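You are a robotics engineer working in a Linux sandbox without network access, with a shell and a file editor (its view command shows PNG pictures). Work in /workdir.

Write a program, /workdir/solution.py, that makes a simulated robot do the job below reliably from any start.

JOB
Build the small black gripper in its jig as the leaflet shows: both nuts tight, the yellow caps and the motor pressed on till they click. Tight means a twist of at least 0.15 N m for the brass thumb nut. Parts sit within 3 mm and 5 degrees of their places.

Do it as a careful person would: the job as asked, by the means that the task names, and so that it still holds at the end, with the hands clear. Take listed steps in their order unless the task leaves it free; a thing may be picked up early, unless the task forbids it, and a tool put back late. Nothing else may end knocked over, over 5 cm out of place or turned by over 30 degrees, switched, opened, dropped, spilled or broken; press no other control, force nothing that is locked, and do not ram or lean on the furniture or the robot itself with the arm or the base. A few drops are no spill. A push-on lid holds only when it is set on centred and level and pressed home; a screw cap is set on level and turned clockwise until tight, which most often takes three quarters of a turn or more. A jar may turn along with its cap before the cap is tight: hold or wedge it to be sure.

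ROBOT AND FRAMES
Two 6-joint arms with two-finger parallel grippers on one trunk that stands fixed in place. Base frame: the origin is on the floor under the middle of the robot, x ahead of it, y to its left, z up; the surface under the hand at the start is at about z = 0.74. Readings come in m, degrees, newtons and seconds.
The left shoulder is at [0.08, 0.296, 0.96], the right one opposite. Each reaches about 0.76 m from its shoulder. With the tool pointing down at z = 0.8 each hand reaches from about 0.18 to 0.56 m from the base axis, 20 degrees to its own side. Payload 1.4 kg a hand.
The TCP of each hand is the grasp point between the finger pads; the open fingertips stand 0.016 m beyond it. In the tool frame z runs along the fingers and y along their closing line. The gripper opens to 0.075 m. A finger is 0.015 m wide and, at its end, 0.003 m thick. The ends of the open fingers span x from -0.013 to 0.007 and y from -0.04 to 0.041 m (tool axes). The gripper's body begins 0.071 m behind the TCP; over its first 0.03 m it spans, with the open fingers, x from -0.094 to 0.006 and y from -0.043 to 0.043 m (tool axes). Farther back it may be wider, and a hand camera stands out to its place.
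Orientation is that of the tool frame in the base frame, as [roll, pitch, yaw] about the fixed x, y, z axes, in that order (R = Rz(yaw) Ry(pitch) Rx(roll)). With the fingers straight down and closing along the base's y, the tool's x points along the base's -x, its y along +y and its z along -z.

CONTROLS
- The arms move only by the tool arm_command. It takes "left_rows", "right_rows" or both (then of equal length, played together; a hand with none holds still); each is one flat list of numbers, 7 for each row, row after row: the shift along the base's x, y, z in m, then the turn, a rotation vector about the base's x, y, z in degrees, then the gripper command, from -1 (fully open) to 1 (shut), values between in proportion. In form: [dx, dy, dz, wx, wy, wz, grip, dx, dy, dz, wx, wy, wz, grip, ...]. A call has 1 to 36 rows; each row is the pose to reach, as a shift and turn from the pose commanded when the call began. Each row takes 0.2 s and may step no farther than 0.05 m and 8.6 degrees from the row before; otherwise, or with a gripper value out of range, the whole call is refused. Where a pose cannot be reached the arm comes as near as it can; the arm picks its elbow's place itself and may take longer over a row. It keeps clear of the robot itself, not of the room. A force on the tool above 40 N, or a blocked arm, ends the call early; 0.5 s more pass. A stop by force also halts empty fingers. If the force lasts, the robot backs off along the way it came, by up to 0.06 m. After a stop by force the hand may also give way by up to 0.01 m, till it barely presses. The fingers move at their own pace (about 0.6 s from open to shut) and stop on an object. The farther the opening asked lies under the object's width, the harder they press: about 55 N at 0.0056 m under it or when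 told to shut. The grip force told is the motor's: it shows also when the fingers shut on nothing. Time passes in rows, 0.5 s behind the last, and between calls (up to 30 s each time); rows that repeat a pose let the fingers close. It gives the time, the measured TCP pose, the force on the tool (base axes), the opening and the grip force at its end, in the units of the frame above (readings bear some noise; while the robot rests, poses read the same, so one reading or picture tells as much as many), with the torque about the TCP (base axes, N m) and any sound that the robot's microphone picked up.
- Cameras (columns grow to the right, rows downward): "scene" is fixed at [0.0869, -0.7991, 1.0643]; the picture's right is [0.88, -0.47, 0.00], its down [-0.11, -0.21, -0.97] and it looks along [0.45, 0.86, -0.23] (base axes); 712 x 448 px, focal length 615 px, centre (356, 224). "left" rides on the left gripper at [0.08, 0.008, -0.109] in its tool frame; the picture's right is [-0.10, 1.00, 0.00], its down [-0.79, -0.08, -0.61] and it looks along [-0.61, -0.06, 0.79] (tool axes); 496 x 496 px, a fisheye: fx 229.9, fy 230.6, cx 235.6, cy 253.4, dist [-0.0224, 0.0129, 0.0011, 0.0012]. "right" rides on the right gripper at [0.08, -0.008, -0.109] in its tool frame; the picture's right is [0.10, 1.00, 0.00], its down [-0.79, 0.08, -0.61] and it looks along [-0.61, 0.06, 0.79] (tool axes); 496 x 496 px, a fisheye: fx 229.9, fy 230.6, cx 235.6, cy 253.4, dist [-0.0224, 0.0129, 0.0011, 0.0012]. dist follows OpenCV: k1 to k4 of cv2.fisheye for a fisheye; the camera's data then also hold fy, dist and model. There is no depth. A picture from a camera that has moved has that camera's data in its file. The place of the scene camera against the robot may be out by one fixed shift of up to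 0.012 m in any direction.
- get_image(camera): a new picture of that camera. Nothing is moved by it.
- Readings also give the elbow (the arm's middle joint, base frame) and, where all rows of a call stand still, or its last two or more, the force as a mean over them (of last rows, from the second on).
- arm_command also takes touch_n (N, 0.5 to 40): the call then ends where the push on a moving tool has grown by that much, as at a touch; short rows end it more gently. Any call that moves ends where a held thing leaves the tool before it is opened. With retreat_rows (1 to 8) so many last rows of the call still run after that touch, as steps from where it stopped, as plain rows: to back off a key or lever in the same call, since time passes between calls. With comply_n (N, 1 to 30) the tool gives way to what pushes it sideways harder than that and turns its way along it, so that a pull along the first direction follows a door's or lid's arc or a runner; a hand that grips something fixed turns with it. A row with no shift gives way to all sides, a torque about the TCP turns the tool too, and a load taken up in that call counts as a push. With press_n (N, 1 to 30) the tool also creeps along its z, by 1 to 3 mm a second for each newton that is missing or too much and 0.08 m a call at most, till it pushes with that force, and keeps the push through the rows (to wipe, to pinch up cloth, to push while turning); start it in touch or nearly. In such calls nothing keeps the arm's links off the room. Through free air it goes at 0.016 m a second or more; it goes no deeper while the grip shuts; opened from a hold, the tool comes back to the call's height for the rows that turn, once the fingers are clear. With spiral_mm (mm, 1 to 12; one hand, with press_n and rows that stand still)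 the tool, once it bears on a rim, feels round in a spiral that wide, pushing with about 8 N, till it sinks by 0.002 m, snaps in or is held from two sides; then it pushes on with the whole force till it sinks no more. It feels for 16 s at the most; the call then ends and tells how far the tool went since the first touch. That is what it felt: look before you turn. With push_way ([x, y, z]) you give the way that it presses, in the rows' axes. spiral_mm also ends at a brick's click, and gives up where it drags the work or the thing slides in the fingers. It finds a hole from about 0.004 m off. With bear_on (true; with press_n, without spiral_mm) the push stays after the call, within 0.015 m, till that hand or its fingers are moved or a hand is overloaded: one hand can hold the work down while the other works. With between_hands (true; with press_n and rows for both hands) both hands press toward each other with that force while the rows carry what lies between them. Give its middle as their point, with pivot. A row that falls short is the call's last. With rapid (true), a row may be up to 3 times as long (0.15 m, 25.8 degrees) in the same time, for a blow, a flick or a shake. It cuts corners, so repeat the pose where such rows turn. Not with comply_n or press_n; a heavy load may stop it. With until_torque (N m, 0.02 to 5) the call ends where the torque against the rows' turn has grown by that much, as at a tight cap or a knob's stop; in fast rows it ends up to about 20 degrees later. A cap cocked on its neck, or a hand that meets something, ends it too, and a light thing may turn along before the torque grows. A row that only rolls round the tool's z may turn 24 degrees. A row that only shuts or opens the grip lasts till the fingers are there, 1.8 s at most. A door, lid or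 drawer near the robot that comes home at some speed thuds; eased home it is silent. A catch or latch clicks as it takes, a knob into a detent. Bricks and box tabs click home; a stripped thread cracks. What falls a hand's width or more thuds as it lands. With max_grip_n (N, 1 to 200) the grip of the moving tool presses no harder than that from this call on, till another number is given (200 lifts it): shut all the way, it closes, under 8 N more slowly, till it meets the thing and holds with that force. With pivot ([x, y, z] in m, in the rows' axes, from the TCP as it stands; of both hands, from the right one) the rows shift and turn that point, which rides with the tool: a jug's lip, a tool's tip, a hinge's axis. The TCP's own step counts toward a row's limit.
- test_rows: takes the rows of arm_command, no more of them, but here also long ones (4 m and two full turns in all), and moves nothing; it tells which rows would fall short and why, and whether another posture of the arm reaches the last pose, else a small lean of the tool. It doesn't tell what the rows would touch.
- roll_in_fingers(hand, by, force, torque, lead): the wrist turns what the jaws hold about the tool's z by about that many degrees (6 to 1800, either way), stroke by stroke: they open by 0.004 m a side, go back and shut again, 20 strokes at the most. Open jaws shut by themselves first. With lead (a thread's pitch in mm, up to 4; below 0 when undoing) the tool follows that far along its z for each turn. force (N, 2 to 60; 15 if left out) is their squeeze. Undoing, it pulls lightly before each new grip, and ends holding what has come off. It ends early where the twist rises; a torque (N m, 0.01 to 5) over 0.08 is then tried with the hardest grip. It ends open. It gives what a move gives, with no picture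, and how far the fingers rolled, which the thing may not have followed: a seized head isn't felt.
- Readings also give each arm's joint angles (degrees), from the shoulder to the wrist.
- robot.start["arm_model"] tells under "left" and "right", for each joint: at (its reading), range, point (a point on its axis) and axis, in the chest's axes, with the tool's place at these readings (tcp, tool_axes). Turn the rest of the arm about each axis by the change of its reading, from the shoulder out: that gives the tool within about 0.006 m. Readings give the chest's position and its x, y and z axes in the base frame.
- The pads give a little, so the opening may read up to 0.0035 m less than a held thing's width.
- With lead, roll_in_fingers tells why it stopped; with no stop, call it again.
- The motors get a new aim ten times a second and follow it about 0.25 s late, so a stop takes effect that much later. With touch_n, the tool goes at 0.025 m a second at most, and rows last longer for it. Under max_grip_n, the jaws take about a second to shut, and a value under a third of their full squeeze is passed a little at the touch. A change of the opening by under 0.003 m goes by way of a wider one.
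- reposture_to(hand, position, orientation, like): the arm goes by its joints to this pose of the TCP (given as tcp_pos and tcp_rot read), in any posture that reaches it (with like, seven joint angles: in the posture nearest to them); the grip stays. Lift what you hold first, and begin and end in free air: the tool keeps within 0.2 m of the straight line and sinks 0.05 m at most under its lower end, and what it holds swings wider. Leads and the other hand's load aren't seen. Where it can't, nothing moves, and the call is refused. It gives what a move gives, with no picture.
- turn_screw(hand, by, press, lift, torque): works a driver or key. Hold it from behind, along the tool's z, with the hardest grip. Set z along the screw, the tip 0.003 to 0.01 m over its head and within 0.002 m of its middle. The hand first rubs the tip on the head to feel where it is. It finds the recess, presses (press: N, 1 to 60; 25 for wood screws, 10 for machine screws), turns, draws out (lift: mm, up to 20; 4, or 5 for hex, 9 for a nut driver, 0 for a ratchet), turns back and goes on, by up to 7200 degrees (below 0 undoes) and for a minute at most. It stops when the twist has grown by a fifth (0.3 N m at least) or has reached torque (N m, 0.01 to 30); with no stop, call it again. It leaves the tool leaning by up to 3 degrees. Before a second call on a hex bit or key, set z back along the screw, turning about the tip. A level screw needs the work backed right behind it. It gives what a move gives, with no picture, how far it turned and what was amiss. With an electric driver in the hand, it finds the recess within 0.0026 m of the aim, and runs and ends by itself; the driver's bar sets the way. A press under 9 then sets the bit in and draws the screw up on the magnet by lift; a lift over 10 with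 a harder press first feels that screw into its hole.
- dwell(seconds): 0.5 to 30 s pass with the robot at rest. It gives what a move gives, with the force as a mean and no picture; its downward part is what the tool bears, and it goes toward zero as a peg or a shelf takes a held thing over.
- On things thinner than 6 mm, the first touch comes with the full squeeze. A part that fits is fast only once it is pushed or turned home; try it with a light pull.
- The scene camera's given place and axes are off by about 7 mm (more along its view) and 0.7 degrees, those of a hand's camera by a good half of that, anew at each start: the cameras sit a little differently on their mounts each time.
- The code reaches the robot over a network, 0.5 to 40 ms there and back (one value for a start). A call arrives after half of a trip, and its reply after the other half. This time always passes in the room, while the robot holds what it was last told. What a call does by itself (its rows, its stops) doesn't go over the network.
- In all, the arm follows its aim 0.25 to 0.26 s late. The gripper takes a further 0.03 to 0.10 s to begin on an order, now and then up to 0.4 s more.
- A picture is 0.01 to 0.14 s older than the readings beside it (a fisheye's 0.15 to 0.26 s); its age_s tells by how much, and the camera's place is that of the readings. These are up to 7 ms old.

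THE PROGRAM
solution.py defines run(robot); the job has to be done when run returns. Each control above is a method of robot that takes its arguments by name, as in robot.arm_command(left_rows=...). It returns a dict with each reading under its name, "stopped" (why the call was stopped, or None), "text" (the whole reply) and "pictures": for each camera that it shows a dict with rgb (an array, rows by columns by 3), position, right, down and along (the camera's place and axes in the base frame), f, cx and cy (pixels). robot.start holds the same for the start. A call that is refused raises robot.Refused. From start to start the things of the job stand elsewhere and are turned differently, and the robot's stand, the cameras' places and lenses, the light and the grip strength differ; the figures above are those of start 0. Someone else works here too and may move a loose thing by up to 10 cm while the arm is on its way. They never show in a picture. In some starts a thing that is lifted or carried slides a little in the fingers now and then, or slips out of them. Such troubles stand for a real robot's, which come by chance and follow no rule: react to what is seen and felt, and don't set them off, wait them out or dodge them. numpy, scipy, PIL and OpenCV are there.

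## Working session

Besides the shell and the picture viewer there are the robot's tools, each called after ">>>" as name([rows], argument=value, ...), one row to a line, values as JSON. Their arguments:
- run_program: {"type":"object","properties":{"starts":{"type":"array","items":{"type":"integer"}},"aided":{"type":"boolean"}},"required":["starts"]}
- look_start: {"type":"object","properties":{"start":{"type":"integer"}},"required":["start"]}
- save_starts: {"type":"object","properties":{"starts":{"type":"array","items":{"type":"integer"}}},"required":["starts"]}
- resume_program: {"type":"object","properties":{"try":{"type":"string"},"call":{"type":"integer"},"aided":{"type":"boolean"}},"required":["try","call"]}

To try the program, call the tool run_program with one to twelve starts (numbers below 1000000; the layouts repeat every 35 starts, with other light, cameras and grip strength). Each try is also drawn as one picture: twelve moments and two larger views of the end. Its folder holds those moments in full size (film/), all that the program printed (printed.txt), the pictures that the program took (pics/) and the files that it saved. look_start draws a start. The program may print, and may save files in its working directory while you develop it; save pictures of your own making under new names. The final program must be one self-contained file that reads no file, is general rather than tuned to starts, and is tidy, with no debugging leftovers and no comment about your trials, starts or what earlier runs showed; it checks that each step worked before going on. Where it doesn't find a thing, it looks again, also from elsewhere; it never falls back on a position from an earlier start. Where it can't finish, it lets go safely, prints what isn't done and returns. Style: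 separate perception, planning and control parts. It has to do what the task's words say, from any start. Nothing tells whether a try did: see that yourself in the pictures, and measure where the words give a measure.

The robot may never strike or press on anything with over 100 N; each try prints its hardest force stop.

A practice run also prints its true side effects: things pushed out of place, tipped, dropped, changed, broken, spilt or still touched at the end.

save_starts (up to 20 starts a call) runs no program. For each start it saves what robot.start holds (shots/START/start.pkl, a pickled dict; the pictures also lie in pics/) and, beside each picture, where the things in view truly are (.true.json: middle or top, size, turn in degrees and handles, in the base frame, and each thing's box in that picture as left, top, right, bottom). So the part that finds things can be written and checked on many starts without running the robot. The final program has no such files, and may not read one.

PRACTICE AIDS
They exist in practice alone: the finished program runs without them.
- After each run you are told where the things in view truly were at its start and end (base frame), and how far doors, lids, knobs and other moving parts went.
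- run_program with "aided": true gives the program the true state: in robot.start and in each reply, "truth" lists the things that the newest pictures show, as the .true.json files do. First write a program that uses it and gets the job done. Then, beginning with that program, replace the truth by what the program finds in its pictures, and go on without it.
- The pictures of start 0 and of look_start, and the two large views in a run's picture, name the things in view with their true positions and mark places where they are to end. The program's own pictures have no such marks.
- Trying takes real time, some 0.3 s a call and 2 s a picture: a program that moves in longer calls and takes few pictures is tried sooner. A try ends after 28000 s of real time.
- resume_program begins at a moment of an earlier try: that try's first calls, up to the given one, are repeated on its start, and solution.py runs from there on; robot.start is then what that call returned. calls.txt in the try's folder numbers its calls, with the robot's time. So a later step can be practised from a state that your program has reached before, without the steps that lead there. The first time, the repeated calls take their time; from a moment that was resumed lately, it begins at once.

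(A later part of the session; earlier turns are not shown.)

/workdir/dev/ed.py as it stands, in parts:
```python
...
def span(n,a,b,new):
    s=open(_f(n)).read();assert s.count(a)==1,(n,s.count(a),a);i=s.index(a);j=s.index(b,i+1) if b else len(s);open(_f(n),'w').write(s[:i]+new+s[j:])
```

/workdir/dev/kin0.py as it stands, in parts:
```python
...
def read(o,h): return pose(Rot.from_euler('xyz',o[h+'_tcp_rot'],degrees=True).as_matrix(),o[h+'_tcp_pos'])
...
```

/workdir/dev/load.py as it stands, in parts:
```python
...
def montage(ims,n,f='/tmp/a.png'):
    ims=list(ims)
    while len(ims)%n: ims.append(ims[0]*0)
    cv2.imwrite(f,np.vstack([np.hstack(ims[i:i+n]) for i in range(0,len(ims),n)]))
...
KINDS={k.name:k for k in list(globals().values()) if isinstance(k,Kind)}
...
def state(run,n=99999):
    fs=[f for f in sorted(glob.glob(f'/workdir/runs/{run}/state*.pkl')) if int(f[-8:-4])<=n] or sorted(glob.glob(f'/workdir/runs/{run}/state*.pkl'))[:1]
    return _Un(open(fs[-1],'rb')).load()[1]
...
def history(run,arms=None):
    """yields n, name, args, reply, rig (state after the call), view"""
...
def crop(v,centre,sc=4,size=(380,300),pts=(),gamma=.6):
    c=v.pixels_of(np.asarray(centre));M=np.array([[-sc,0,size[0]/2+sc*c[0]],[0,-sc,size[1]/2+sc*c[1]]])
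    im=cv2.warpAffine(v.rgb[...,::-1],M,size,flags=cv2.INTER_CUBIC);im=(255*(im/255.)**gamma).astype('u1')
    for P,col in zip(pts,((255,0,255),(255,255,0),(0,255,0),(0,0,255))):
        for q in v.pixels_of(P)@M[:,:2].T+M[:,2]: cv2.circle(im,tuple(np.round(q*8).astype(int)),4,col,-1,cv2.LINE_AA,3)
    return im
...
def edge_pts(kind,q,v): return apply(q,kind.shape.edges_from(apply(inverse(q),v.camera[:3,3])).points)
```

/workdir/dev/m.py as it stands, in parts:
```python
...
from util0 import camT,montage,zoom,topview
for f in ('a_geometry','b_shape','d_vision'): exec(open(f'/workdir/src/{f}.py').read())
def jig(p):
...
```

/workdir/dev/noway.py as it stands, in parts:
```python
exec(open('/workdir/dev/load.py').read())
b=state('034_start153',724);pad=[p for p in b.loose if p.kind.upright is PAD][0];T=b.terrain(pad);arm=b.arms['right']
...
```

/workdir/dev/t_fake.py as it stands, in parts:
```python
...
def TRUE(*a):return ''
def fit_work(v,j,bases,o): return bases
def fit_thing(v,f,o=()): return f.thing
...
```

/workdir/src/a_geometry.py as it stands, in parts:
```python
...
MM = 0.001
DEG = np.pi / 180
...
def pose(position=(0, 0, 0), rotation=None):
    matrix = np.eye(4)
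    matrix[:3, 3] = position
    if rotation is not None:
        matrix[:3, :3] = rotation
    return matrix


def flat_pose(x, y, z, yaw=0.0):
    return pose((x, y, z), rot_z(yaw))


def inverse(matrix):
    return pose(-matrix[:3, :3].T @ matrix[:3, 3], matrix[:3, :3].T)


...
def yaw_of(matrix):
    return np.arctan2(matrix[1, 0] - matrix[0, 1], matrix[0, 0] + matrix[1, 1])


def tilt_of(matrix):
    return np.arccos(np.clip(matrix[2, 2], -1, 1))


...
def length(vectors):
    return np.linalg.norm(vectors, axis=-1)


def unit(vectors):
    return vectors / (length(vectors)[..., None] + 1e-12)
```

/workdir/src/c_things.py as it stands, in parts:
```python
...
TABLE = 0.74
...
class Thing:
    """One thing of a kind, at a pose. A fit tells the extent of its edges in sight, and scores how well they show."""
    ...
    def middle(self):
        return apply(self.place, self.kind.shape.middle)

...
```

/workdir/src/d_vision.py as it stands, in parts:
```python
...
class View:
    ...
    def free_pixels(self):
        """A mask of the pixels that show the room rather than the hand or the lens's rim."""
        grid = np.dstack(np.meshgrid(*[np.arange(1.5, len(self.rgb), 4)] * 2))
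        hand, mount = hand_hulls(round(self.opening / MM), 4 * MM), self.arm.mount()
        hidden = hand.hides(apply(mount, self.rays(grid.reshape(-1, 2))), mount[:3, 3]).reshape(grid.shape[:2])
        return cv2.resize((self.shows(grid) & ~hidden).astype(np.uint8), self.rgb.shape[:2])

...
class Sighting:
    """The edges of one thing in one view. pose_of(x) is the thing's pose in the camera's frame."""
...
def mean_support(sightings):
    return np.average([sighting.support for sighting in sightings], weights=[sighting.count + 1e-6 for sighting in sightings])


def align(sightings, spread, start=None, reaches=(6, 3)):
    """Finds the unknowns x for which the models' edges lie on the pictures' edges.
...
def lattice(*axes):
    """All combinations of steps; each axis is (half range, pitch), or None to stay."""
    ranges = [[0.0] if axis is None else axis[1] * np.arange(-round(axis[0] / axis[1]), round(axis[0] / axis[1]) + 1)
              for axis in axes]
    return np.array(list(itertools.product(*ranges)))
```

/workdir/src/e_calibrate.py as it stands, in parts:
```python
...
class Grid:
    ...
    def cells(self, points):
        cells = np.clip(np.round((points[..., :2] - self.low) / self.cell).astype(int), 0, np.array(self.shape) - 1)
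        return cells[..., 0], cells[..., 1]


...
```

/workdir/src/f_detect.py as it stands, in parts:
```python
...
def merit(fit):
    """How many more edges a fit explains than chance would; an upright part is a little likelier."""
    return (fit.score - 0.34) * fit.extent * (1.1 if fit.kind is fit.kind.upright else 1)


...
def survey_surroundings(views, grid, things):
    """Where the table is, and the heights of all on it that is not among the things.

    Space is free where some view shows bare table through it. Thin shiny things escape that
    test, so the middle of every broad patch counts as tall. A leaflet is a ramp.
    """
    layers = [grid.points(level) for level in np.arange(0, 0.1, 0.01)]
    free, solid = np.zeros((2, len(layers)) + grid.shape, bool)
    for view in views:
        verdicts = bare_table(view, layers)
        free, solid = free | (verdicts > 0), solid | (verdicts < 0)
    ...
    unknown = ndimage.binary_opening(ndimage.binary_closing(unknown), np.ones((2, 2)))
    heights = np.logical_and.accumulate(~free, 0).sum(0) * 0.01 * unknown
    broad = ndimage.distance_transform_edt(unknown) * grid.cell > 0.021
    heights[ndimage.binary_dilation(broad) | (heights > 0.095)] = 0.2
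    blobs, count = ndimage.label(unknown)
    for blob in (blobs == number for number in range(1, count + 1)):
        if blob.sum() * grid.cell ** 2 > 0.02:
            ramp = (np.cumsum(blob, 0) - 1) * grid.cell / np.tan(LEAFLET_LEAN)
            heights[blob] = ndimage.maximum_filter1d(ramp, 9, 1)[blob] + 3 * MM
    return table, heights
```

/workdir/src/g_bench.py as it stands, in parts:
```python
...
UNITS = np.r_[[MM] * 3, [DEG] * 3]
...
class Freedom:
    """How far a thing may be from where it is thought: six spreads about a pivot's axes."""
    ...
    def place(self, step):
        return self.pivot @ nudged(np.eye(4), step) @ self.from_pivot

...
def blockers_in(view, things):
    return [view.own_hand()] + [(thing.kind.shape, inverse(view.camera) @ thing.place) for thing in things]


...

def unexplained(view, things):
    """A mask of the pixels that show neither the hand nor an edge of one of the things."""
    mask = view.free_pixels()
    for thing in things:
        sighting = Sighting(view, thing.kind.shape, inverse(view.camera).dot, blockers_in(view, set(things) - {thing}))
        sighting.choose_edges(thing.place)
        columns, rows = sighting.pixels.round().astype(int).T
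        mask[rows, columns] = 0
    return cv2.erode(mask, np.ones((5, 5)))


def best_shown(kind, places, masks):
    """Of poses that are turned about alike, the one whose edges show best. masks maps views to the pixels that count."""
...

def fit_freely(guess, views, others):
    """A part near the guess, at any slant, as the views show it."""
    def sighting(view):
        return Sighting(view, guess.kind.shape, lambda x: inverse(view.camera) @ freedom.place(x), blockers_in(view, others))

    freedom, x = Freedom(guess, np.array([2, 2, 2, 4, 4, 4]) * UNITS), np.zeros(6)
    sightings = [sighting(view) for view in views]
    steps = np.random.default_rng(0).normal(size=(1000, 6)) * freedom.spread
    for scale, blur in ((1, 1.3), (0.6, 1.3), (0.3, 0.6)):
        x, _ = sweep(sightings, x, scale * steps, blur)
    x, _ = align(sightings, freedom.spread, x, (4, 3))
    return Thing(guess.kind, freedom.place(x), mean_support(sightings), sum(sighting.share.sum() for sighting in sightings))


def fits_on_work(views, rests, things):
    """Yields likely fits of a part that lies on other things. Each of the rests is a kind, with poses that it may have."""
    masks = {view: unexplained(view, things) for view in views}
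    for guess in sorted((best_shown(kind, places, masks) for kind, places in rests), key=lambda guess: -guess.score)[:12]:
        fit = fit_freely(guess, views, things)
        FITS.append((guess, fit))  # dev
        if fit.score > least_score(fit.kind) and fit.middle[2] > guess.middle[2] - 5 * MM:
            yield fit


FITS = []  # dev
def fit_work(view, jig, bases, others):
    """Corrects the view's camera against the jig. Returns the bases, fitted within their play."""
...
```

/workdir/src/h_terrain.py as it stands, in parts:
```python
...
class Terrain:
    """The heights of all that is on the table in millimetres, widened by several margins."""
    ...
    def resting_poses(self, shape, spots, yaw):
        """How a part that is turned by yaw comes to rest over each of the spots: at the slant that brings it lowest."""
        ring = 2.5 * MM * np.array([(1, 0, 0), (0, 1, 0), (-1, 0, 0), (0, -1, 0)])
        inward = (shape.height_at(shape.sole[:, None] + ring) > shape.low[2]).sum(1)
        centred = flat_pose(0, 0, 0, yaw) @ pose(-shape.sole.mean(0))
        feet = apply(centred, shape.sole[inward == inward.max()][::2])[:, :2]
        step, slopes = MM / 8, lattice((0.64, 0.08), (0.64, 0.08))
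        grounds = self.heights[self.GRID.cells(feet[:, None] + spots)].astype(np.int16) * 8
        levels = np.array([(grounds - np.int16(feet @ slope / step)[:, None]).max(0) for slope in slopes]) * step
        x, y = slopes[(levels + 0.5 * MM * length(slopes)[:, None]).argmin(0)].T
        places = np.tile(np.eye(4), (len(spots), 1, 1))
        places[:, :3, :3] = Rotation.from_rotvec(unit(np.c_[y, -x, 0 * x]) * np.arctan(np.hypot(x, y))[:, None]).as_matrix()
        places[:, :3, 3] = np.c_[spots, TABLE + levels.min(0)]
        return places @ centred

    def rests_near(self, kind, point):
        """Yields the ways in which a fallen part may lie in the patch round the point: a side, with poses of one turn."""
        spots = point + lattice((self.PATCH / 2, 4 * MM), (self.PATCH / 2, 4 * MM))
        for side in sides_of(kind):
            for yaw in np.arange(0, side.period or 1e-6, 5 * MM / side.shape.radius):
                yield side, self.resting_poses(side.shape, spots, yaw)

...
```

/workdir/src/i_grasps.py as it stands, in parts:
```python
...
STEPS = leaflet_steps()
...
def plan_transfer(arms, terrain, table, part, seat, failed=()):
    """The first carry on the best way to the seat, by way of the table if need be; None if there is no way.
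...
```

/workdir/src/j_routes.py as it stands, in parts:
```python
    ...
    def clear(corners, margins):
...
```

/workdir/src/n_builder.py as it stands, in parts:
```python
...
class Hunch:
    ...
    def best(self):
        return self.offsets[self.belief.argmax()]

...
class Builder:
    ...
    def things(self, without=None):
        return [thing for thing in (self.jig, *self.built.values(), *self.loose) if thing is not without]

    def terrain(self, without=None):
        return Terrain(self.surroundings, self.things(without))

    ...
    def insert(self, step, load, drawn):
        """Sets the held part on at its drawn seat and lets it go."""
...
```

View /tmp/a.png

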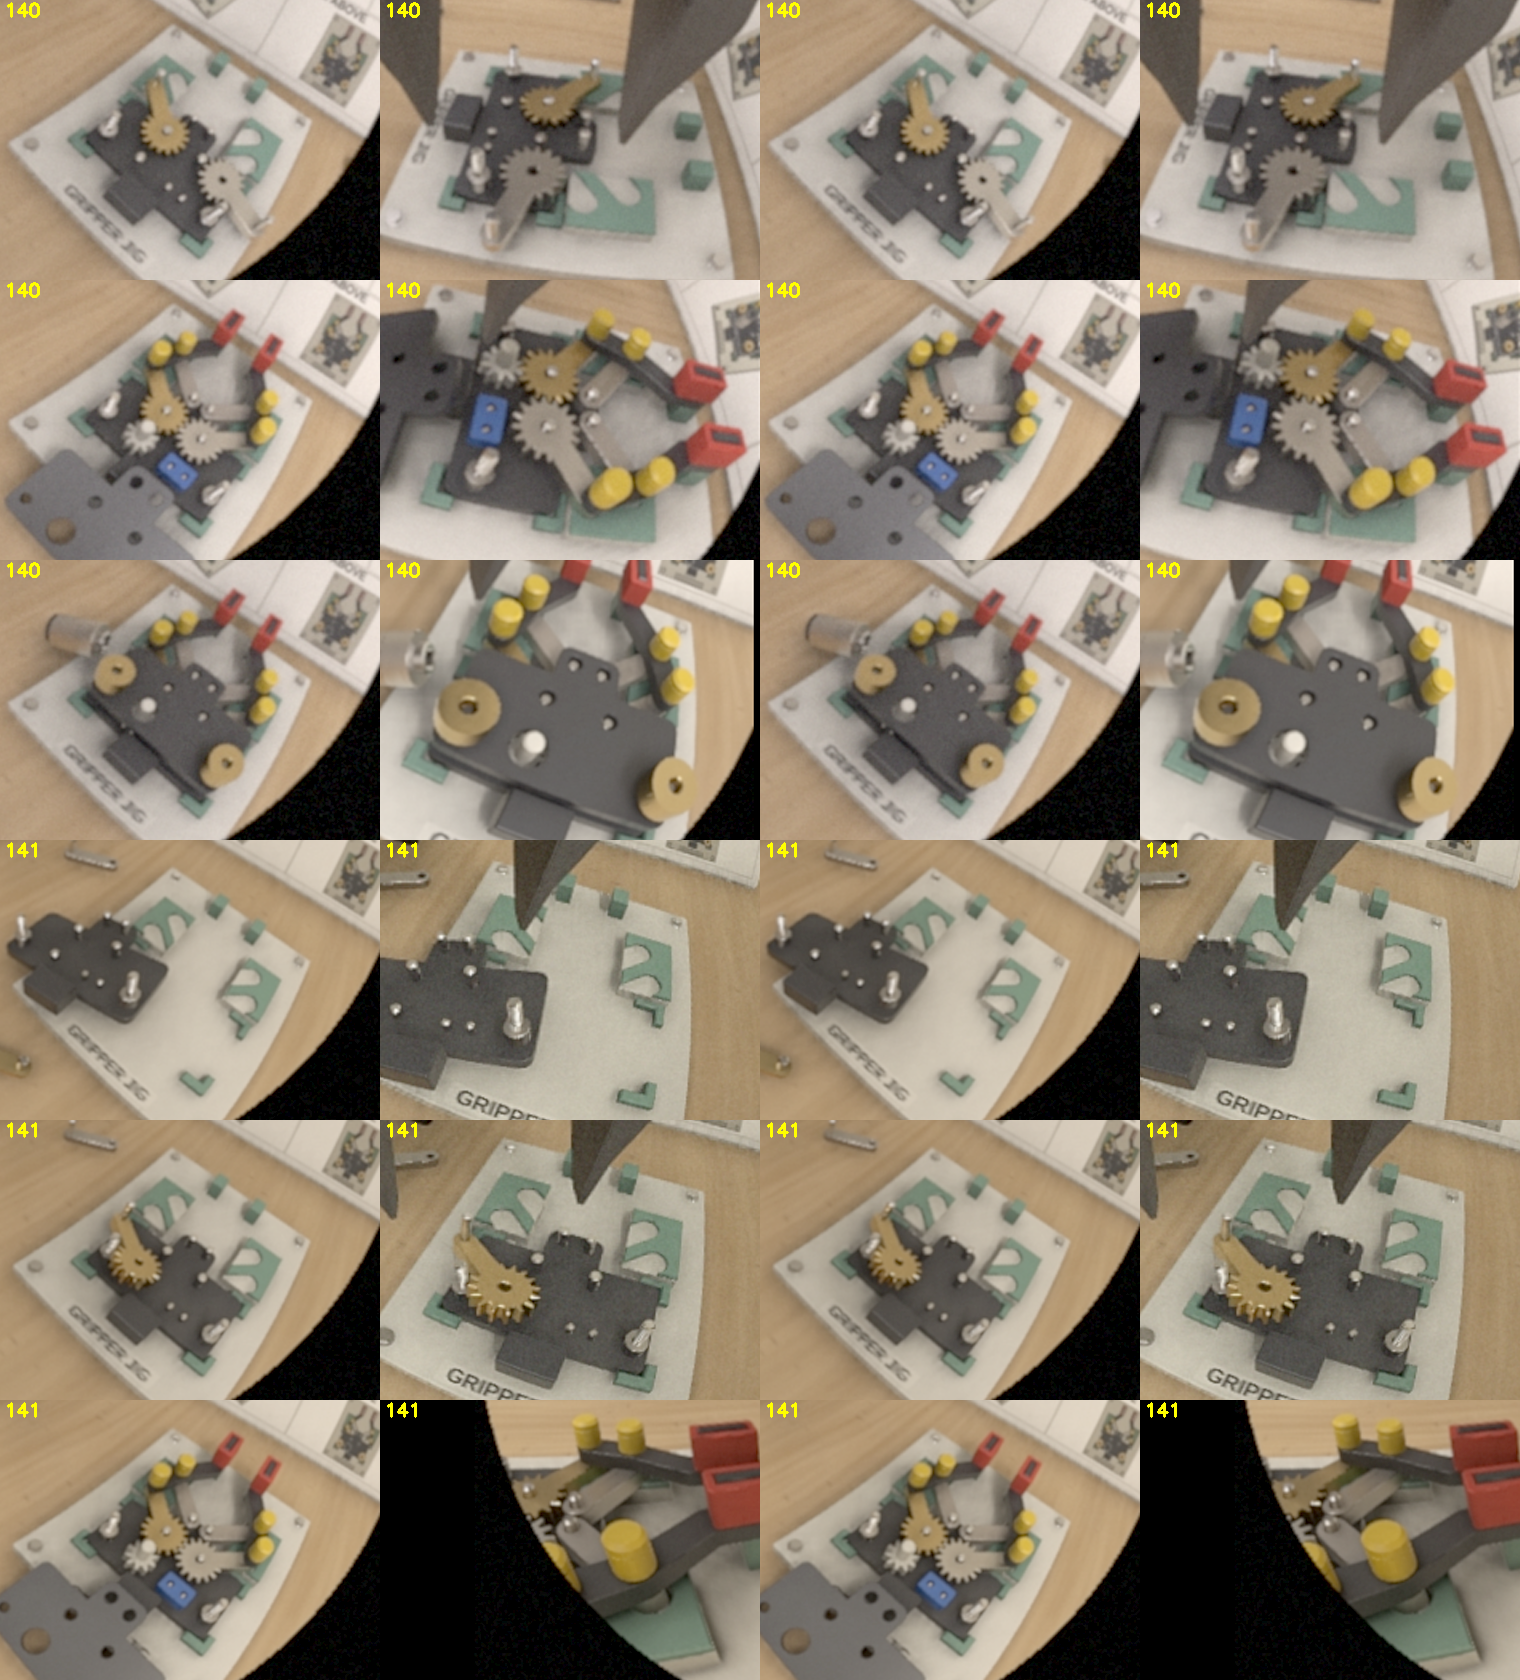

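```bash
cd /workdir; cat dev/ed.py; python - <<'E'
import sys;sys.path.insert(0,'dev')
def rep(f,a,b):
    s=open('src/'+f).read();assert s.count(a)==1,(f,a,s.count(a));open('src/'+f,'w').write(s.replace(a,b))
rep('f_detect.py','''            heights[blob] = ndimage.maximum_filter1d(ramp, 9, 1)[blob] + 3 * MM
''','''            heights[blob], table[blob] = ndimage.maximum_filter1d(ramp, 9, 1)[blob] + 3 * MM, False
''')
rep('f_detect.py','''    """Where the table is, and the heights of all on it that is not among the things.
''','''    """Where on the table a part may lie, and the heights of all that is not among the things.
''')
rep('g_bench.py','''def unexplained(view, things):
    """A mask of the pixels that show neither the hand nor an edge of one of the things."""
    mask = view.free_pixels()
''','''def unexplained(view, things, grid, table):
    """A mask of the pixels that look down on the table, and show neither the hand nor an edge of one of the things."""
    eye, rays = view.camera[:3, 3], view.rays(np.indices(view.rgb.shape[:2]).T) @ view.camera[:3, :3].T
    mask = view.free_pixels() * table[grid.cells(eye + rays * (TABLE - eye[2]) / np.minimum(rays[..., 2:], -0.01))]
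''')
rep('g_bench.py','''def fits_on_work(views, rests, things):
    """Yields likely fits of a part that lies on other things. Each of the rests is a kind, with poses that it may have."""
    masks = {view: unexplained(view, things) for view in views}
''','''def fits_on_work(masks, rests, things):
    """Yields likely fits of a part that lies on other things. Each of the rests is a kind, with poses that it may have."""
''')
rep('g_bench.py','fit = fit_freely(guess, views, things)','fit = fit_freely(guess, list(masks), things)')
E
cat > dev/cases.py <<'E'
exec(open('/workdir/dev/load.py').read())
out=pickle.load(open('/tmp/cases.pkl','rb'))
for run,sn,fits,name in out:
    b=state(run,sn);V=[];S=[]
    for n,_,k,o,rig,v in history(run):
        if v is not None:
            V.append((n,v));V=V[-6:]
            if len(S)<12: S.append(v)
        if n>=max(fits): break
    b0=state(run,1);table,_=survey_surroundings(S,Terrain.COARSE,b0.things())
    pickle.dump(([v for n,v in V if n<=fits[0]][-4:],table),open(f'/tmp/case_{run}_{sn}.pkl','wb'))
E
python dev/cases.py
cat > dev/astray.py <<'E'
exec(open('/workdir/dev/load.py').read())
cv2.setNumThreads(1)
ims=[]
for run,sn,fits,name in pickle.load(open('/tmp/cases.pkl','rb')):
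    if f'{run[9:]}{name[0]}' not in sys.argv[2:]: continue
    b=state(run,sn);V,b.table=pickle.load(open(f'/tmp/case_{run}_{sn}.pkl','rb'));kind=KINDS[name];things=b.things();t=time.time()
    for v in V: fit_work(v,b.jig,[],things)
    T=Terrain(0*b.surroundings,things);masks={v:unexplained(v,things,T.COARSE,b.table) for v in V};FITS.clear()
    for steps in lattice((1,1),(1,1)): list(fits_on_work(masks,T.rests_near(kind,b.jig.middle[:2]+T.PATCH*steps),things))
    print(run,name,round(time.time()-t),'jig',(b.jig.place[:3,3]/MM).round())
    F=sorted(FITS,key=lambda f:-f[1].score)[:3]+sorted(FITS,key=lambda f:-f[0].score)[:2]
    for g,x in F: print('  ',g.kind.rest[2,2].round(1),round(g.score,1),(g.middle/MM).round(),round(yaw_of(g.place)/DEG),round(tilt_of(g.place)/DEG),'->',round(x.score,2),round(merit(x)),(x.middle/MM).round(),round(yaw_of(x.place)/DEG),round(tilt_of(x.place)/DEG))
    f=F[0][1];tr=plan_transfer(b.arms,b.terrain(),b.table,f,b.jig.place@[s for s in STEPS.values() if s.kind is kind][0].seat)
    print(tr and (tr.grasp.hand,tr.grasp.width,tr.grasp.tilt/DEG,tr.cost))
    ims+=[crop(v,f.middle,2,(380,280),[edge_pts(f.kind,f.place,v)]) for v in V]
montage(ims,4,sys.argv[1])
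E
(timeout 500 python dev/astray.py /tmp/a.png 141c 149c 151c > /tmp/o1 &  timeout 500 python dev/astray.py /tmp/b.png 159c 65c 67b >/tmp/o2; wait); cat /tmp/o1 /tmp/o2; python -c "
import cv2,numpy as np;cv2.imwrite('/tmp/a.png',np.vstack([cv2.imread('/tmp/a.png'),cv2.imread('/tmp/b.png')]))"
```

```text
import glob
def _f(n): return glob.glob(f'/workdir/src/{n}*.py')[0] if '/' not in n else '/workdir/'+n
def rep(n,a,b):
    s=open(_f(n)).read();assert s.count(a)==1,(n,s.count(a),a[:80]);open(_f(n),'w').write(s.replace(a,b))
def span(n,a,b,new):
    s=open(_f(n)).read();assert s.count(a)==1,(n,s.count(a),a);i=s.index(a);j=s.index(b,i+1) if b else len(s);open(_f(n),'w').write(s[:i]+new+s[j:])
034_start141 cover 91 jig [476. -16. 750.]
   1.0 47.7 [383. -10. 757.] -82 22 -> 0.29 -28 [387. -14. 754.] -91 16
   1.0 81.5 [387. -15. 757.] -91 22 -> 0.29 -28 [387. -14. 754.] -91 15
   1.0 64.6 [387. -16. 757.] -95 22 -> 0.29 -28 [387. -14. 754.] -91 15
   1.0 81.5 [387. -15. 757.] -91 22 -> 0.29 -28 [387. -14. 754.] -91 15
   1.0 65.7 [387. -11. 757.] -86 22 -> 0.27 -39 [387.  -8. 758.] -92 25
('left', 0.054, np.float64(10.0), np.float64(2.0075))
034_start149 cover 94 jig [ 538. -114.  750.]
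   1.0 -3.9 [ 693. -157.  767.] -46 29 -> 0.41 17 [ 696. -157.  763.] -47 33
   1.0 -1.8 [ 694. -170.  764.] -59 29 -> 0.4 16 [ 697. -171.  762.] -58 33
   1.0 -4.8 [ 694. -162.  765.] -55 29 -> 0.4 16 [ 696. -163.  762.] -54 33
   -1.0 52.6 [ 516. -132.  785.] -104 18 -> 0.21 -69 [ 514. -132.  786.] -102 16
   1.0 51.5 [ 527. -138.  781.] -95 18 -> 0.24 -59 [ 530. -136.  783.] -98 16
None
034_start151 cover 87 jig [479. -17. 750.]
   1.0 49.0 [480. -23. 779.] -86 14 -> 0.33 -4 [484. -26. 778.] -92 16
   1.0 57.2 [480. -24. 779.] -91 14 -> 0.33 -4 [484. -26. 778.] -92 16
   1.0 41.4 [480. -25. 779.] -100 14 -> 0.33 -4 [484. -26. 778.] -92 16
   1.0 71.0 [484. -24. 777.] -95 14 -> 0.33 -6 [484. -26. 778.] -92 16
   1.0 57.2 [480. -24. 779.] -91 14 -> 0.33 -4 [484. -26. 778.] -92 16
('right', 0.054, np.float64(35.0), np.float64(2.7337349555164714))
034_start159 cover 93 jig [529. -76. 750.]
   1.0 -10.1 [ 686. -142.  763.] -68 29 -> 0.43 27 [ 690. -140.  763.] -69 32
   1.0 -10.1 [ 685. -129.  766.] -59 27 -> 0.41 20 [ 690. -129.  764.] -59 32
   1.0 -8.9 [ 684. -120.  766.] -50 29 -> 0.39 14 [ 691. -123.  764.] -49 32
   1.0 51.2 [534. -84. 778.] -91 14 -> 0.29 -28 [534. -85. 778.] -93 16
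   1.0 50.2 [534. -84. 777.] -95 14 -> 0.3 -26 [534. -85. 778.] -93 16
None
034_start65 cover 92 jig [489. -26. 750.]
   1.0 55.4 [408. -18. 760.] -95 26 -> 0.31 -16 [406. -16. 756.] -90 19
   -1.0 50.1 [404. -15. 758.] 90 22 -> 0.31 -16 [406. -16. 756.] 90 18
   1.0 48.6 [404. -17. 759.] -86 22 -> 0.31 -18 [406. -16. 756.] -90 18
   1.0 71.3 [404.  -9. 758.] -91 22 -> 0.3 -26 [405. -15. 757.] -91 19
   1.0 56.1 [388. -14. 749.] 85 9 -> 0.25 -52 [387. -15. 749.] 89 12
('right', 0.054, np.float64(10.0), np.float64(2.025032630086619))
034_start67 brass gear link 81 jig [540. -47. 750.]
   -0.5 35.8 [460. -91. 766.] 179 0 -> 0.56 50 [455. -90. 766.] 177 9
   1.0 93.0 [549.  -3. 770.] -30 5 -> 0.45 75 [544.  -2. 771.] -32 4
   1.0 110.2 [539.  24. 766.] 69 13 -> 0.45 65 [537.  23. 771.] 66 7
   1.0 120.3 [543.  35. 761.] -143 0 -> 0.25 -45 [543.  31. 760.] -157 9
   1.0 120.2 [546.  32. 761.] -152 0 -> 0.37 6 [546.  26. 752.] -156 9
None
```

View /tmp/a.png

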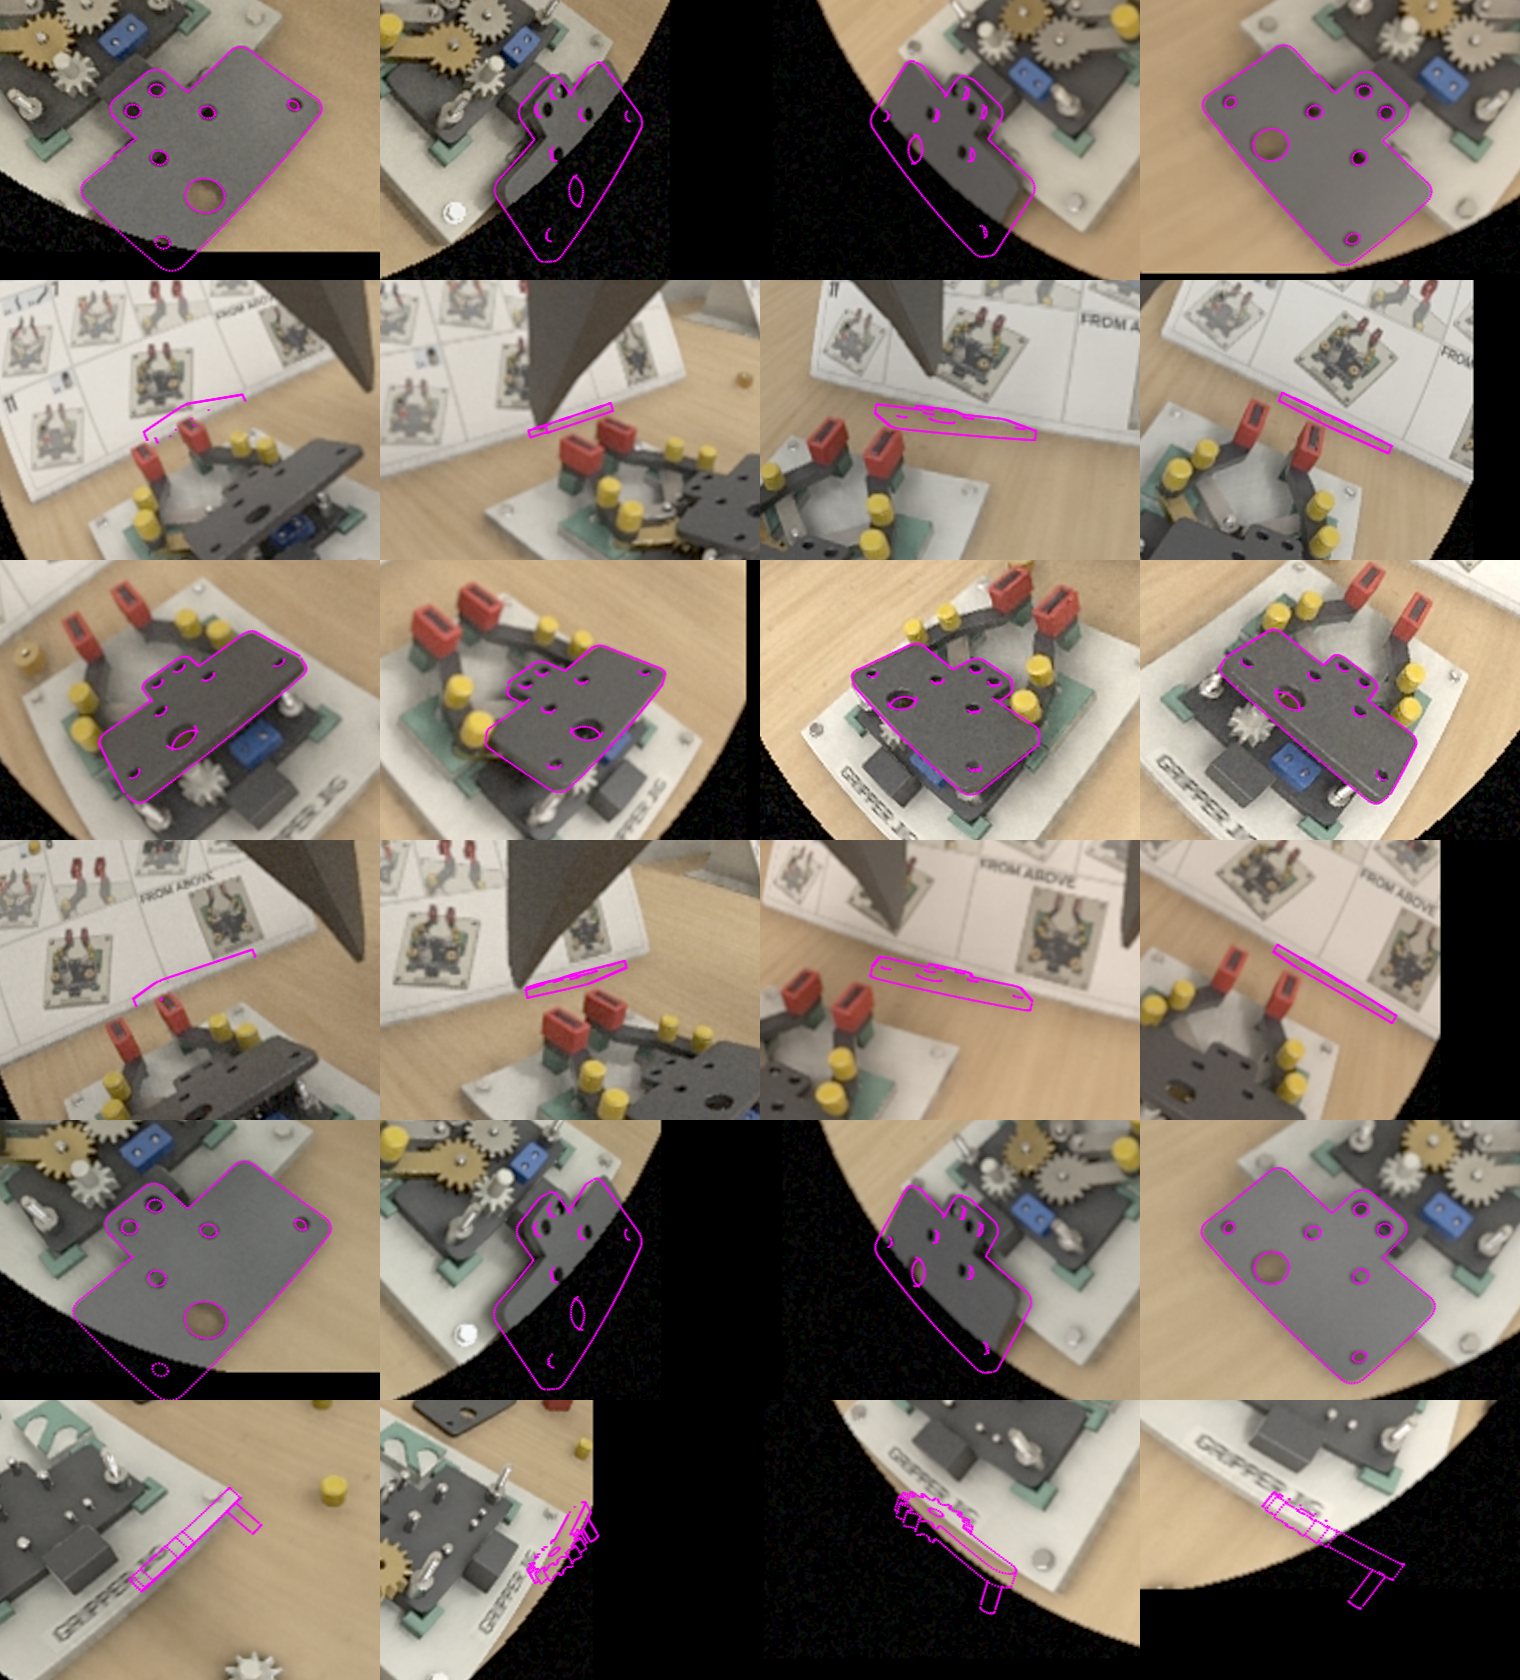

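```bash
cd /workdir; cat src/a_geometry.py | sed -n 1,106p; python - <<'E'
exec(open('dev/ed.py').read())
span('g_bench','def fit_freely','def fit_work','''def jiggled(guess, masks):
    """The pose near the guess, at any slant, in which the part's edges show best."""
    random = np.random.default_rng(0)
    for scale in (1, 1, 0.7, 0.5, 0.35, 0.25, 0.15):
        steps = random.normal(size=(701, 6)) * np.array([3, 3, 3, 7, 7, 4]) * UNITS * scale
        steps[len(steps) // 2] = 0
        moves = poses(guess.middle + steps[:, :3], steps[:, 3:])
        guess = best_shown(guess.kind, moves @ pose(-guess.middle) @ guess.place, masks)
    return guess


def fit_freely(guess, views, others):
    """A part very near the guess, at any slant, as the views show it."""
    def sighting(view):
        return Sighting(view, guess.kind.shape, lambda x: inverse(view.camera) @ freedom.place(x), blockers_in(view, others))

    freedom = Freedom(guess, np.array([1, 1, 1, 2, 2, 2]) * UNITS)
    sightings = [sighting(view) for view in views]
    x, _ = align(sightings, freedom.spread, None, (4, 3))
    return Thing(guess.kind, freedom.place(x), mean_support(sightings), sum(sighting.share.sum() for sighting in sightings))


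def find_on_work(rests, masks):
    """The likeliest pose of a part that lies on other things. Each of the rests is a kind, with poses that it may have."""
    guesses = sorted((best_shown(kind, places, masks) for kind, places in rests), key=lambda guess: -guess.score)
    chosen = {guess for kind in {guess.kind for guess in guesses} for guess in [each for each in guesses if each.kind is kind][:5]}
    FITS[:] = [(guess, jiggled(guess, masks)) for guess in chosen.union(guesses[:14])]  # dev
    return max((fit for _, fit in FITS), key=lambda fit: fit.score)  # dev
    return max((jiggled(guess, masks) for guess in chosen.union(guesses[:14])), key=lambda fit: fit.score)


FITS = []  # dev
''')
rep('a_geometry','def flat_pose','''def poses(positions, rotation_vectors):
    matrices = np.tile(np.eye(4), (len(positions), 1, 1))
    matrices[:, :3, :3], matrices[:, :3, 3] = Rotation.from_rotvec(rotation_vectors).as_matrix(), positions
    return matrices


def flat_pose''')
span('h_terrain','        places = np.tile(np.eye(4)','    def rests_near','''        slants = unit(np.c_[y, -x, 0 * x]) * np.arctan(np.hypot(x, y))[:, None]
        return poses(np.c_[spots, TABLE + levels.min(0)], slants) @ centred

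''')
E
grep -n "poses\b" src/*.py | grep -v '"""\|_poses\|#' | head -30
cat > dev/astray.py <<'E'
exec(open('/workdir/dev/load.py').read())
cv2.setNumThreads(1)
ims=[]
for run,sn,fits,name in pickle.load(open('/tmp/cases.pkl','rb')):
    if f'{run[9:]}{name[:2]}' not in sys.argv[2:]: continue
    b=state(run,sn);V,b.table=pickle.load(open(f'/tmp/case_{run}_{sn}.pkl','rb'));kind=KINDS[name];things=b.things();t=time.time()
    for v in V: fit_work(v,b.jig,[],things)
    T=Terrain(0*b.surroundings,things);masks={v:unexplained(v,things,T.COARSE,b.table) for v in V};FITS.clear()
    f=find_on_work((r for steps in lattice((1,1),(1,1)) for r in T.rests_near(kind,b.jig.middle[:2]+T.PATCH*steps)),masks)
    print(run,name,round(time.time()-t),'jig',(b.jig.place[:3,3]/MM).round())
    F=sorted(FITS,key=lambda f:-f[1].score);F=F[:1]+[p for p in F if p[1].kind is not f.kind or length(p[1].middle-f.middle)>.006][:2]
    for g,x in F: y=fit_freely(x,V,things);print('  ',g.kind.rest[2,2].round(1),round(g.score),(g.middle/MM).round(),round(yaw_of(g.place)/DEG),round(tilt_of(g.place)/DEG),'->',round(x.score),(x.middle/MM).round(),round(yaw_of(x.place)/DEG),round(tilt_of(x.place)/DEG),'->',round(y.score,2),round(y.extent),round(tilt_of(y.place)/DEG))
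    f=fit_freely(f,V,things);tr=plan_transfer(b.arms,b.terrain(),b.table,f,b.jig.place@[s for s in STEPS.values() if s.kind is kind][0].seat)
    print(tr and (tr.grasp.hand,tr.grasp.width,round(tr.grasp.tilt/DEG),round(tr.cost)))
    ims+=[crop(v,f.middle,2,(380,280),[edge_pts(f.kind,f.place,v)]) for v in V[::3]]
montage(ims,4,sys.argv[1])
E
```

```text
"""Builds the link gripper in its jig, step by step as the leaflet shows.

The file has five parts: geometry, models of the things, perception, planning and control.
Poses are 4 x 4 matrices in metres. The things' drawings are in millimetres, in the jig's
axes: x to the right, y towards the gripper's finger tips, z up.
"""
import collections
import contextlib
import functools
import itertools

import cv2
import numpy as np
from scipy import ndimage
from scipy.spatial import ConvexHull, cKDTree
from scipy.spatial.transform import Rotation

# ======================================================================================
# Geometry
# ======================================================================================

MM = 0.001
DEG = np.pi / 180
UP = np.array([0.0, 0.0, 1.0])
HANDS = ("left", "right")
OTHER = {"left": "right", "right": "left"}
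OUTWARD = {"left": 1.0, "right": -1.0}


def rot_x(angle):
    c, s = np.cos(angle), np.sin(angle)
    return np.array([[1, 0, 0], [0, c, -s], [0, s, c]])


def rot_y(angle):
    c, s = np.cos(angle), np.sin(angle)
    return np.array([[c, 0, s], [0, 1, 0], [-s, 0, c]])


def rot_z(angle):
    c, s = np.cos(angle), np.sin(angle)
    return np.array([[c, -s, 0], [s, c, 0], [0, 0, 1]])


def rot_of(vector):
    return cv2.Rodrigues(np.asarray(vector, float))[0]


def vector_of(rotation):
    return Rotation.from_matrix(rotation).as_rotvec()


def pose(position=(0, 0, 0), rotation=None):
    matrix = np.eye(4)
    matrix[:3, 3] = position
    if rotation is not None:
        matrix[:3, :3] = rotation
    return matrix


def flat_pose(x, y, z, yaw=0.0):
    return pose((x, y, z), rot_z(yaw))


def inverse(matrix):
    return pose(-matrix[:3, :3].T @ matrix[:3, 3], matrix[:3, :3].T)


def apply(matrix, points):
    return np.asarray(points) @ matrix[:3, :3].T + matrix[:3, 3]


def nudged(matrix, step):
    """The pose shifted by step[:3] and turned about its own origin by step[3:], in outer axes."""
    return pose(matrix[:3, 3] + step[:3], rot_of(step[3:]) @ matrix[:3, :3])


def difference(to, since):
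    """The step for which nudged(since, step) equals to."""
    return np.r_[to[:3, 3] - since[:3, 3], vector_of(to[:3, :3] @ since[:3, :3].T)]


def raised(matrix, height):
    return pose(matrix[:3, 3] + height * UP, matrix[:3, :3])


def yaw_of(matrix):
    return np.arctan2(matrix[1, 0] - matrix[0, 1], matrix[0, 0] + matrix[1, 1])


def tilt_of(matrix):
    return np.arccos(np.clip(matrix[2, 2], -1, 1))


def wrapped(angle, period=2 * np.pi):
    return (angle + period / 2) % period - period / 2


def length(vectors):
    return np.linalg.norm(vectors, axis=-1)


def unit(vectors):
    return vectors / (length(vectors)[..., None] + 1e-12)


src/a_geometry.py:61:def poses(positions, rotation_vectors):
src/c_arm.py:37:    def backward(self, poses):
src/c_arm.py:39:        wrist = poses[..., :3, 3] - poses[..., :3, :3] @ FLANGE - self.base
src/c_arm.py:42:        ahead, aside = cos * poses[..., 0, :3] + sin * poses[..., 1, :3], cos * poses[..., 1, :3] - sin * poses[..., 0, :3]
src/c_arm.py:43:        pitch = np.arctan2(ahead[..., 2], poses[..., 2, 2]) % (2 * np.pi)
src/c_arm.py:73:    def joints_for(self, poses):
src/c_arm.py:75:        joints = self.backward(inverse(self.lean(self.errors)) @ poses)
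src/c_arm.py:78:    def leeway(self, poses):
src/c_arm.py:80:        joints = self.joints_for(poses)
src/g_bench.py:100:        moves = poses(guess.middle + steps[:, :3], steps[:, 3:])
src/h_terrain.py:66:        return poses(np.c_[spots, TABLE + levels.min(0)], slants) @ centred
src/i_grasps.py:154:    poses, most = [], TILTS[-1] - TILTS[0]
src/i_grasps.py:159:            poses.append(pose(np.r_[-turn[:2] @ kind.shape.middle, 2 * MM - (kind.shape.points @ turn[2]).min()], turn))
src/i_grasps.py:160:    return poses
src/j_routes.py:27:    poses = []
src/j_routes.py:31:        poses += list(tools[arm.leeway(tools) > 8 * DEG][:1])
src/j_routes.py:32:    return poses
src/j_routes.py:37:    side, poses = OUTWARD[arm.hand], []
src/j_routes.py:45:            poses.append(tools[np.argmin(length(unit(rays) - (0, -0.5, 0.86)) + 2 * length(rays))])
src/j_routes.py:46:    return poses
src/m_rig.py:87:                poses = [self.arms[hand].forward(route[min(i, len(route) - 1)]) for i in range(first, min(first + 36, count))]
src/m_rig.py:88:                steps = np.array([difference(aim, self.aim[hand]) for aim in poses]) / (1, 1, 1, DEG, DEG, DEG)
src/m_rig.py:89:                grips = np.full(len(poses), 1 - 2 * self.grip[hand] / FULL_OPENING)
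src/m_rig.py:90:                rows[hand + "_rows"], aims[hand] = np.c_[steps.round(7), grips].ravel().tolist(), poses[-1]
src/m_rig.py:109:        poses = [arm.forward(joints) for joints in path]
src/m_rig.py:110:        steps = np.array([difference(after, before) for before, after in zip(poses, poses[1:])])
src/m_rig.py:119:        routes = {hand: self.paced(hand, self.arms[hand].joints_for(np.array(poses)), speed)
src/m_rig.py:120:                  for hand, poses in waypoints.items()}
src/n_builder.py:88:            self.rig.follow({hand: [tool] for hand, tool in poses.items()})
```

```bash
cd /workdir; sed -i 's/def poses(/def many_poses(/' src/a_geometry.py; sed -i 's/ = poses(guess/ = many_poses(guess/' src/g_bench.py; sed -i 's/return poses(np.c_/return many_poses(np.c_/' src/h_terrain.py
export OMP_NUM_THREADS=1 OPENBLAS_NUM_THREADS=1; (timeout 560 python dev/astray.py /tmp/a.png 141co 149co 151co 140mo 149br 154co > /tmp/o1 &  timeout 560 python dev/astray.py /tmp/b.png 159co 65co 67br 140st 153st 156bo >/tmp/o2; wait); cat /tmp/o1 /tmp/o2; python -c "
import cv2,numpy as np;cv2.imwrite('/tmp/a.png',np.vstack([cv2.imread('/tmp/a.png'),cv2.imread('/tmp/b.png')]))"
```

```text
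034_start140 motor 13 jig [479. -14. 750.]
   0.0 87 [480.  94. 753.] 134 0 -> 124 [478.  87. 750.] 118 1 -> 0.4 250 3
   0.0 97 [473.  86. 759.] 89 18 -> 123 [472.  83. 759.] 94 30 -> 0.66 237 30
   0.0 108 [472.  86. 759.] 112 18 -> 122 [472.  82. 760.] 97 25 -> 0.66 237 23
('left', 0.026600000000000002, 35, 2)
034_start141 cover 73 jig [476. -16. 750.]
   1.0 66 [387. -11. 757.] -86 22 -> 120 [386.  -9. 762.] -93 23 -> 0.29 539 24
   1.0 38 [387.  -4. 757.] -100 22 -> 111 [388.  -9. 755.] -92 17 -> 0.24 522 20
   -1.0 43 [383. -12. 757.] 99 22 -> 110 [386.  -8. 761.] 87 19 -> 0.27 538 23
('left', 0.054, 10, 2)
034_start149 brass gear link 75 jig [ 538. -114.  750.]
   1.0 133 [528. -58. 769.] -91 18 -> 186 [530. -65. 763.] -88 23 -> 0.33 360 25
   0.0 114 [ 473. -116.  768.] -8 0 -> 183 [ 475. -116.  754.] 1 18 -> 0.46 270 23
   0.0 117 [ 462. -123.  768.] -167 0 -> 181 [ 460. -117.  758.] 180 7 -> 0.45 388 5
('right', 0.013000000000000001, -20, 5)
034_start149 cover 76 jig [ 538. -114.  750.]
   1.0 39 [ 527. -137.  781.] -91 18 -> 66 [ 526. -135.  783.] -91 16 -> 0.35 564 16
   -1.0 32 [ 511. -133.  786.] -95 14 -> 56 [ 500. -135.  788.] -84 10 -> 0.18 607 8
   -1.0 42 [ 527. -135.  781.] 90 18 -> 42 [ 525. -137.  784.] 96 16 -> 0.28 493 15
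('right', 0.054, 45, 4)
034_start151 cover 76 jig [479. -17. 750.]
   1.0 41 [480. -25. 779.] -100 14 -> 76 [484. -27. 778.] -94 19 -> 0.33 612 16
   1.0 48 [434. -22. 779.] 90 29 -> 70 [437. -16. 774.] 82 32 -> 0.15 772 32
   1.0 43 [434. -21. 777.] 85 26 -> 68 [438. -16. 773.] 84 33 -> 0.15 768 33
('right', 0.054, 35, 3)
034_start154 cover 82 jig [473.  -9. 750.]
   -1.0 47 [482. -75. 778.] 81 33 -> 129 [485. -77. 775.] 83 35 -> 0.44 630 37
   1.0 37 [483. -81. 777.] -82 32 -> 123 [484. -78. 779.] -96 40 -> 0.44 639 37
   1.0 64 [483. -81. 775.] -91 30 -> 115 [484. -78. 778.] -97 40 -> 0.44 639 37
None
034_start140 steel gear link 66 jig [479. -14. 750.]
   -0.5 121 [403. -15. 766.] 179 0 -> 215 [405. -13. 756.] -174 18 -> 0.45 335 17
   0.0 134 [418. -23. 768.] 0 0 -> 212 [418. -17. 760.] -1 14 -> 0.42 482 20
   1.0 126 [476. -66. 770.] -100 0 -> 201 [473. -68. 770.] -109 5 -> 0.52 615 2
None
034_start153 steel gear link 70 jig [543.  -4. 750.]
   1.0 156 [538. -36. 772.] -48 16 -> 206 [535. -35. 774.] -46 19 -> 0.67 641 18
   -0.5 122 [533. -37. 778.] -130 38 -> 188 [530. -39. 767.] -140 34 -> 0.54 537 36
   -1.0 129 [534. -36. 774.] -41 9 -> 174 [534. -33. 764.] -29 40 -> 0.49 486 36
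('left', 0.013000000000000001, 40, 5)
034_start156 body 47 jig [534.  22. 750.]
   1.0 439 [505.  41. 771.] -94 5 -> 753 [504.  40. 771.] -90 5 -> 0.6 1525 5
   1.0 278 [532.  14. 770.] 5 5 -> 363 [533.  13. 770.] 3 11 -> 0.25 1468 8
   1.0 272 [496.  22. 767.] -138 0 -> 337 [498.  17. 768.] -136 14 -> 0.22 1300 16
('left', 0.029, 10, 2)
034_start159 cover 76 jig [529. -76. 750.]
   1.0 46 [530. -83. 778.] -86 14 -> 71 [534. -85. 781.] -92 18 -> 0.3 560 16
   1.0 30 [484. -70. 777.] 90 29 -> 69 [488. -71. 769.] 90 36 -> 0.14 658 37
   1.0 29 [507. -98. 781.] 171 18 -> 68 [504. -98. 773.] 168 34 -> 0.15 502 38
('right', 0.054, 50, 3)
034_start65 cover 75 jig [489. -26. 750.]
   1.0 44 [404. -18. 758.] -100 26 -> 110 [406. -12. 756.] -92 14 -> 0.29 516 15
   -1.0 38 [407. -19. 759.] 81 26 -> 91 [405. -20. 756.] 89 2 -> 0.28 445 3
   1.0 49 [404. -17. 759.] -86 22 -> 90 [406. -21. 755.] -92 11 -> 0.28 447 10
('right', 0.054, 10, 2)
034_start67 brass gear link 79 jig [540. -47. 750.]
   -1.0 99 [539.  21. 768.] 78 13 -> 157 [539.  21. 761.] 64 29 -> 0.47 485 27
   0.0 108 [479. -50. 768.] 8 0 -> 155 [478. -48. 761.] 1 10 -> 0.35 438 12
   1.0 112 [532.  21. 766.] -108 13 -> 154 [538.  22. 760.] -98 25 -> 0.25 412 27
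('left', 0.013000000000000001, 17, 4)
```

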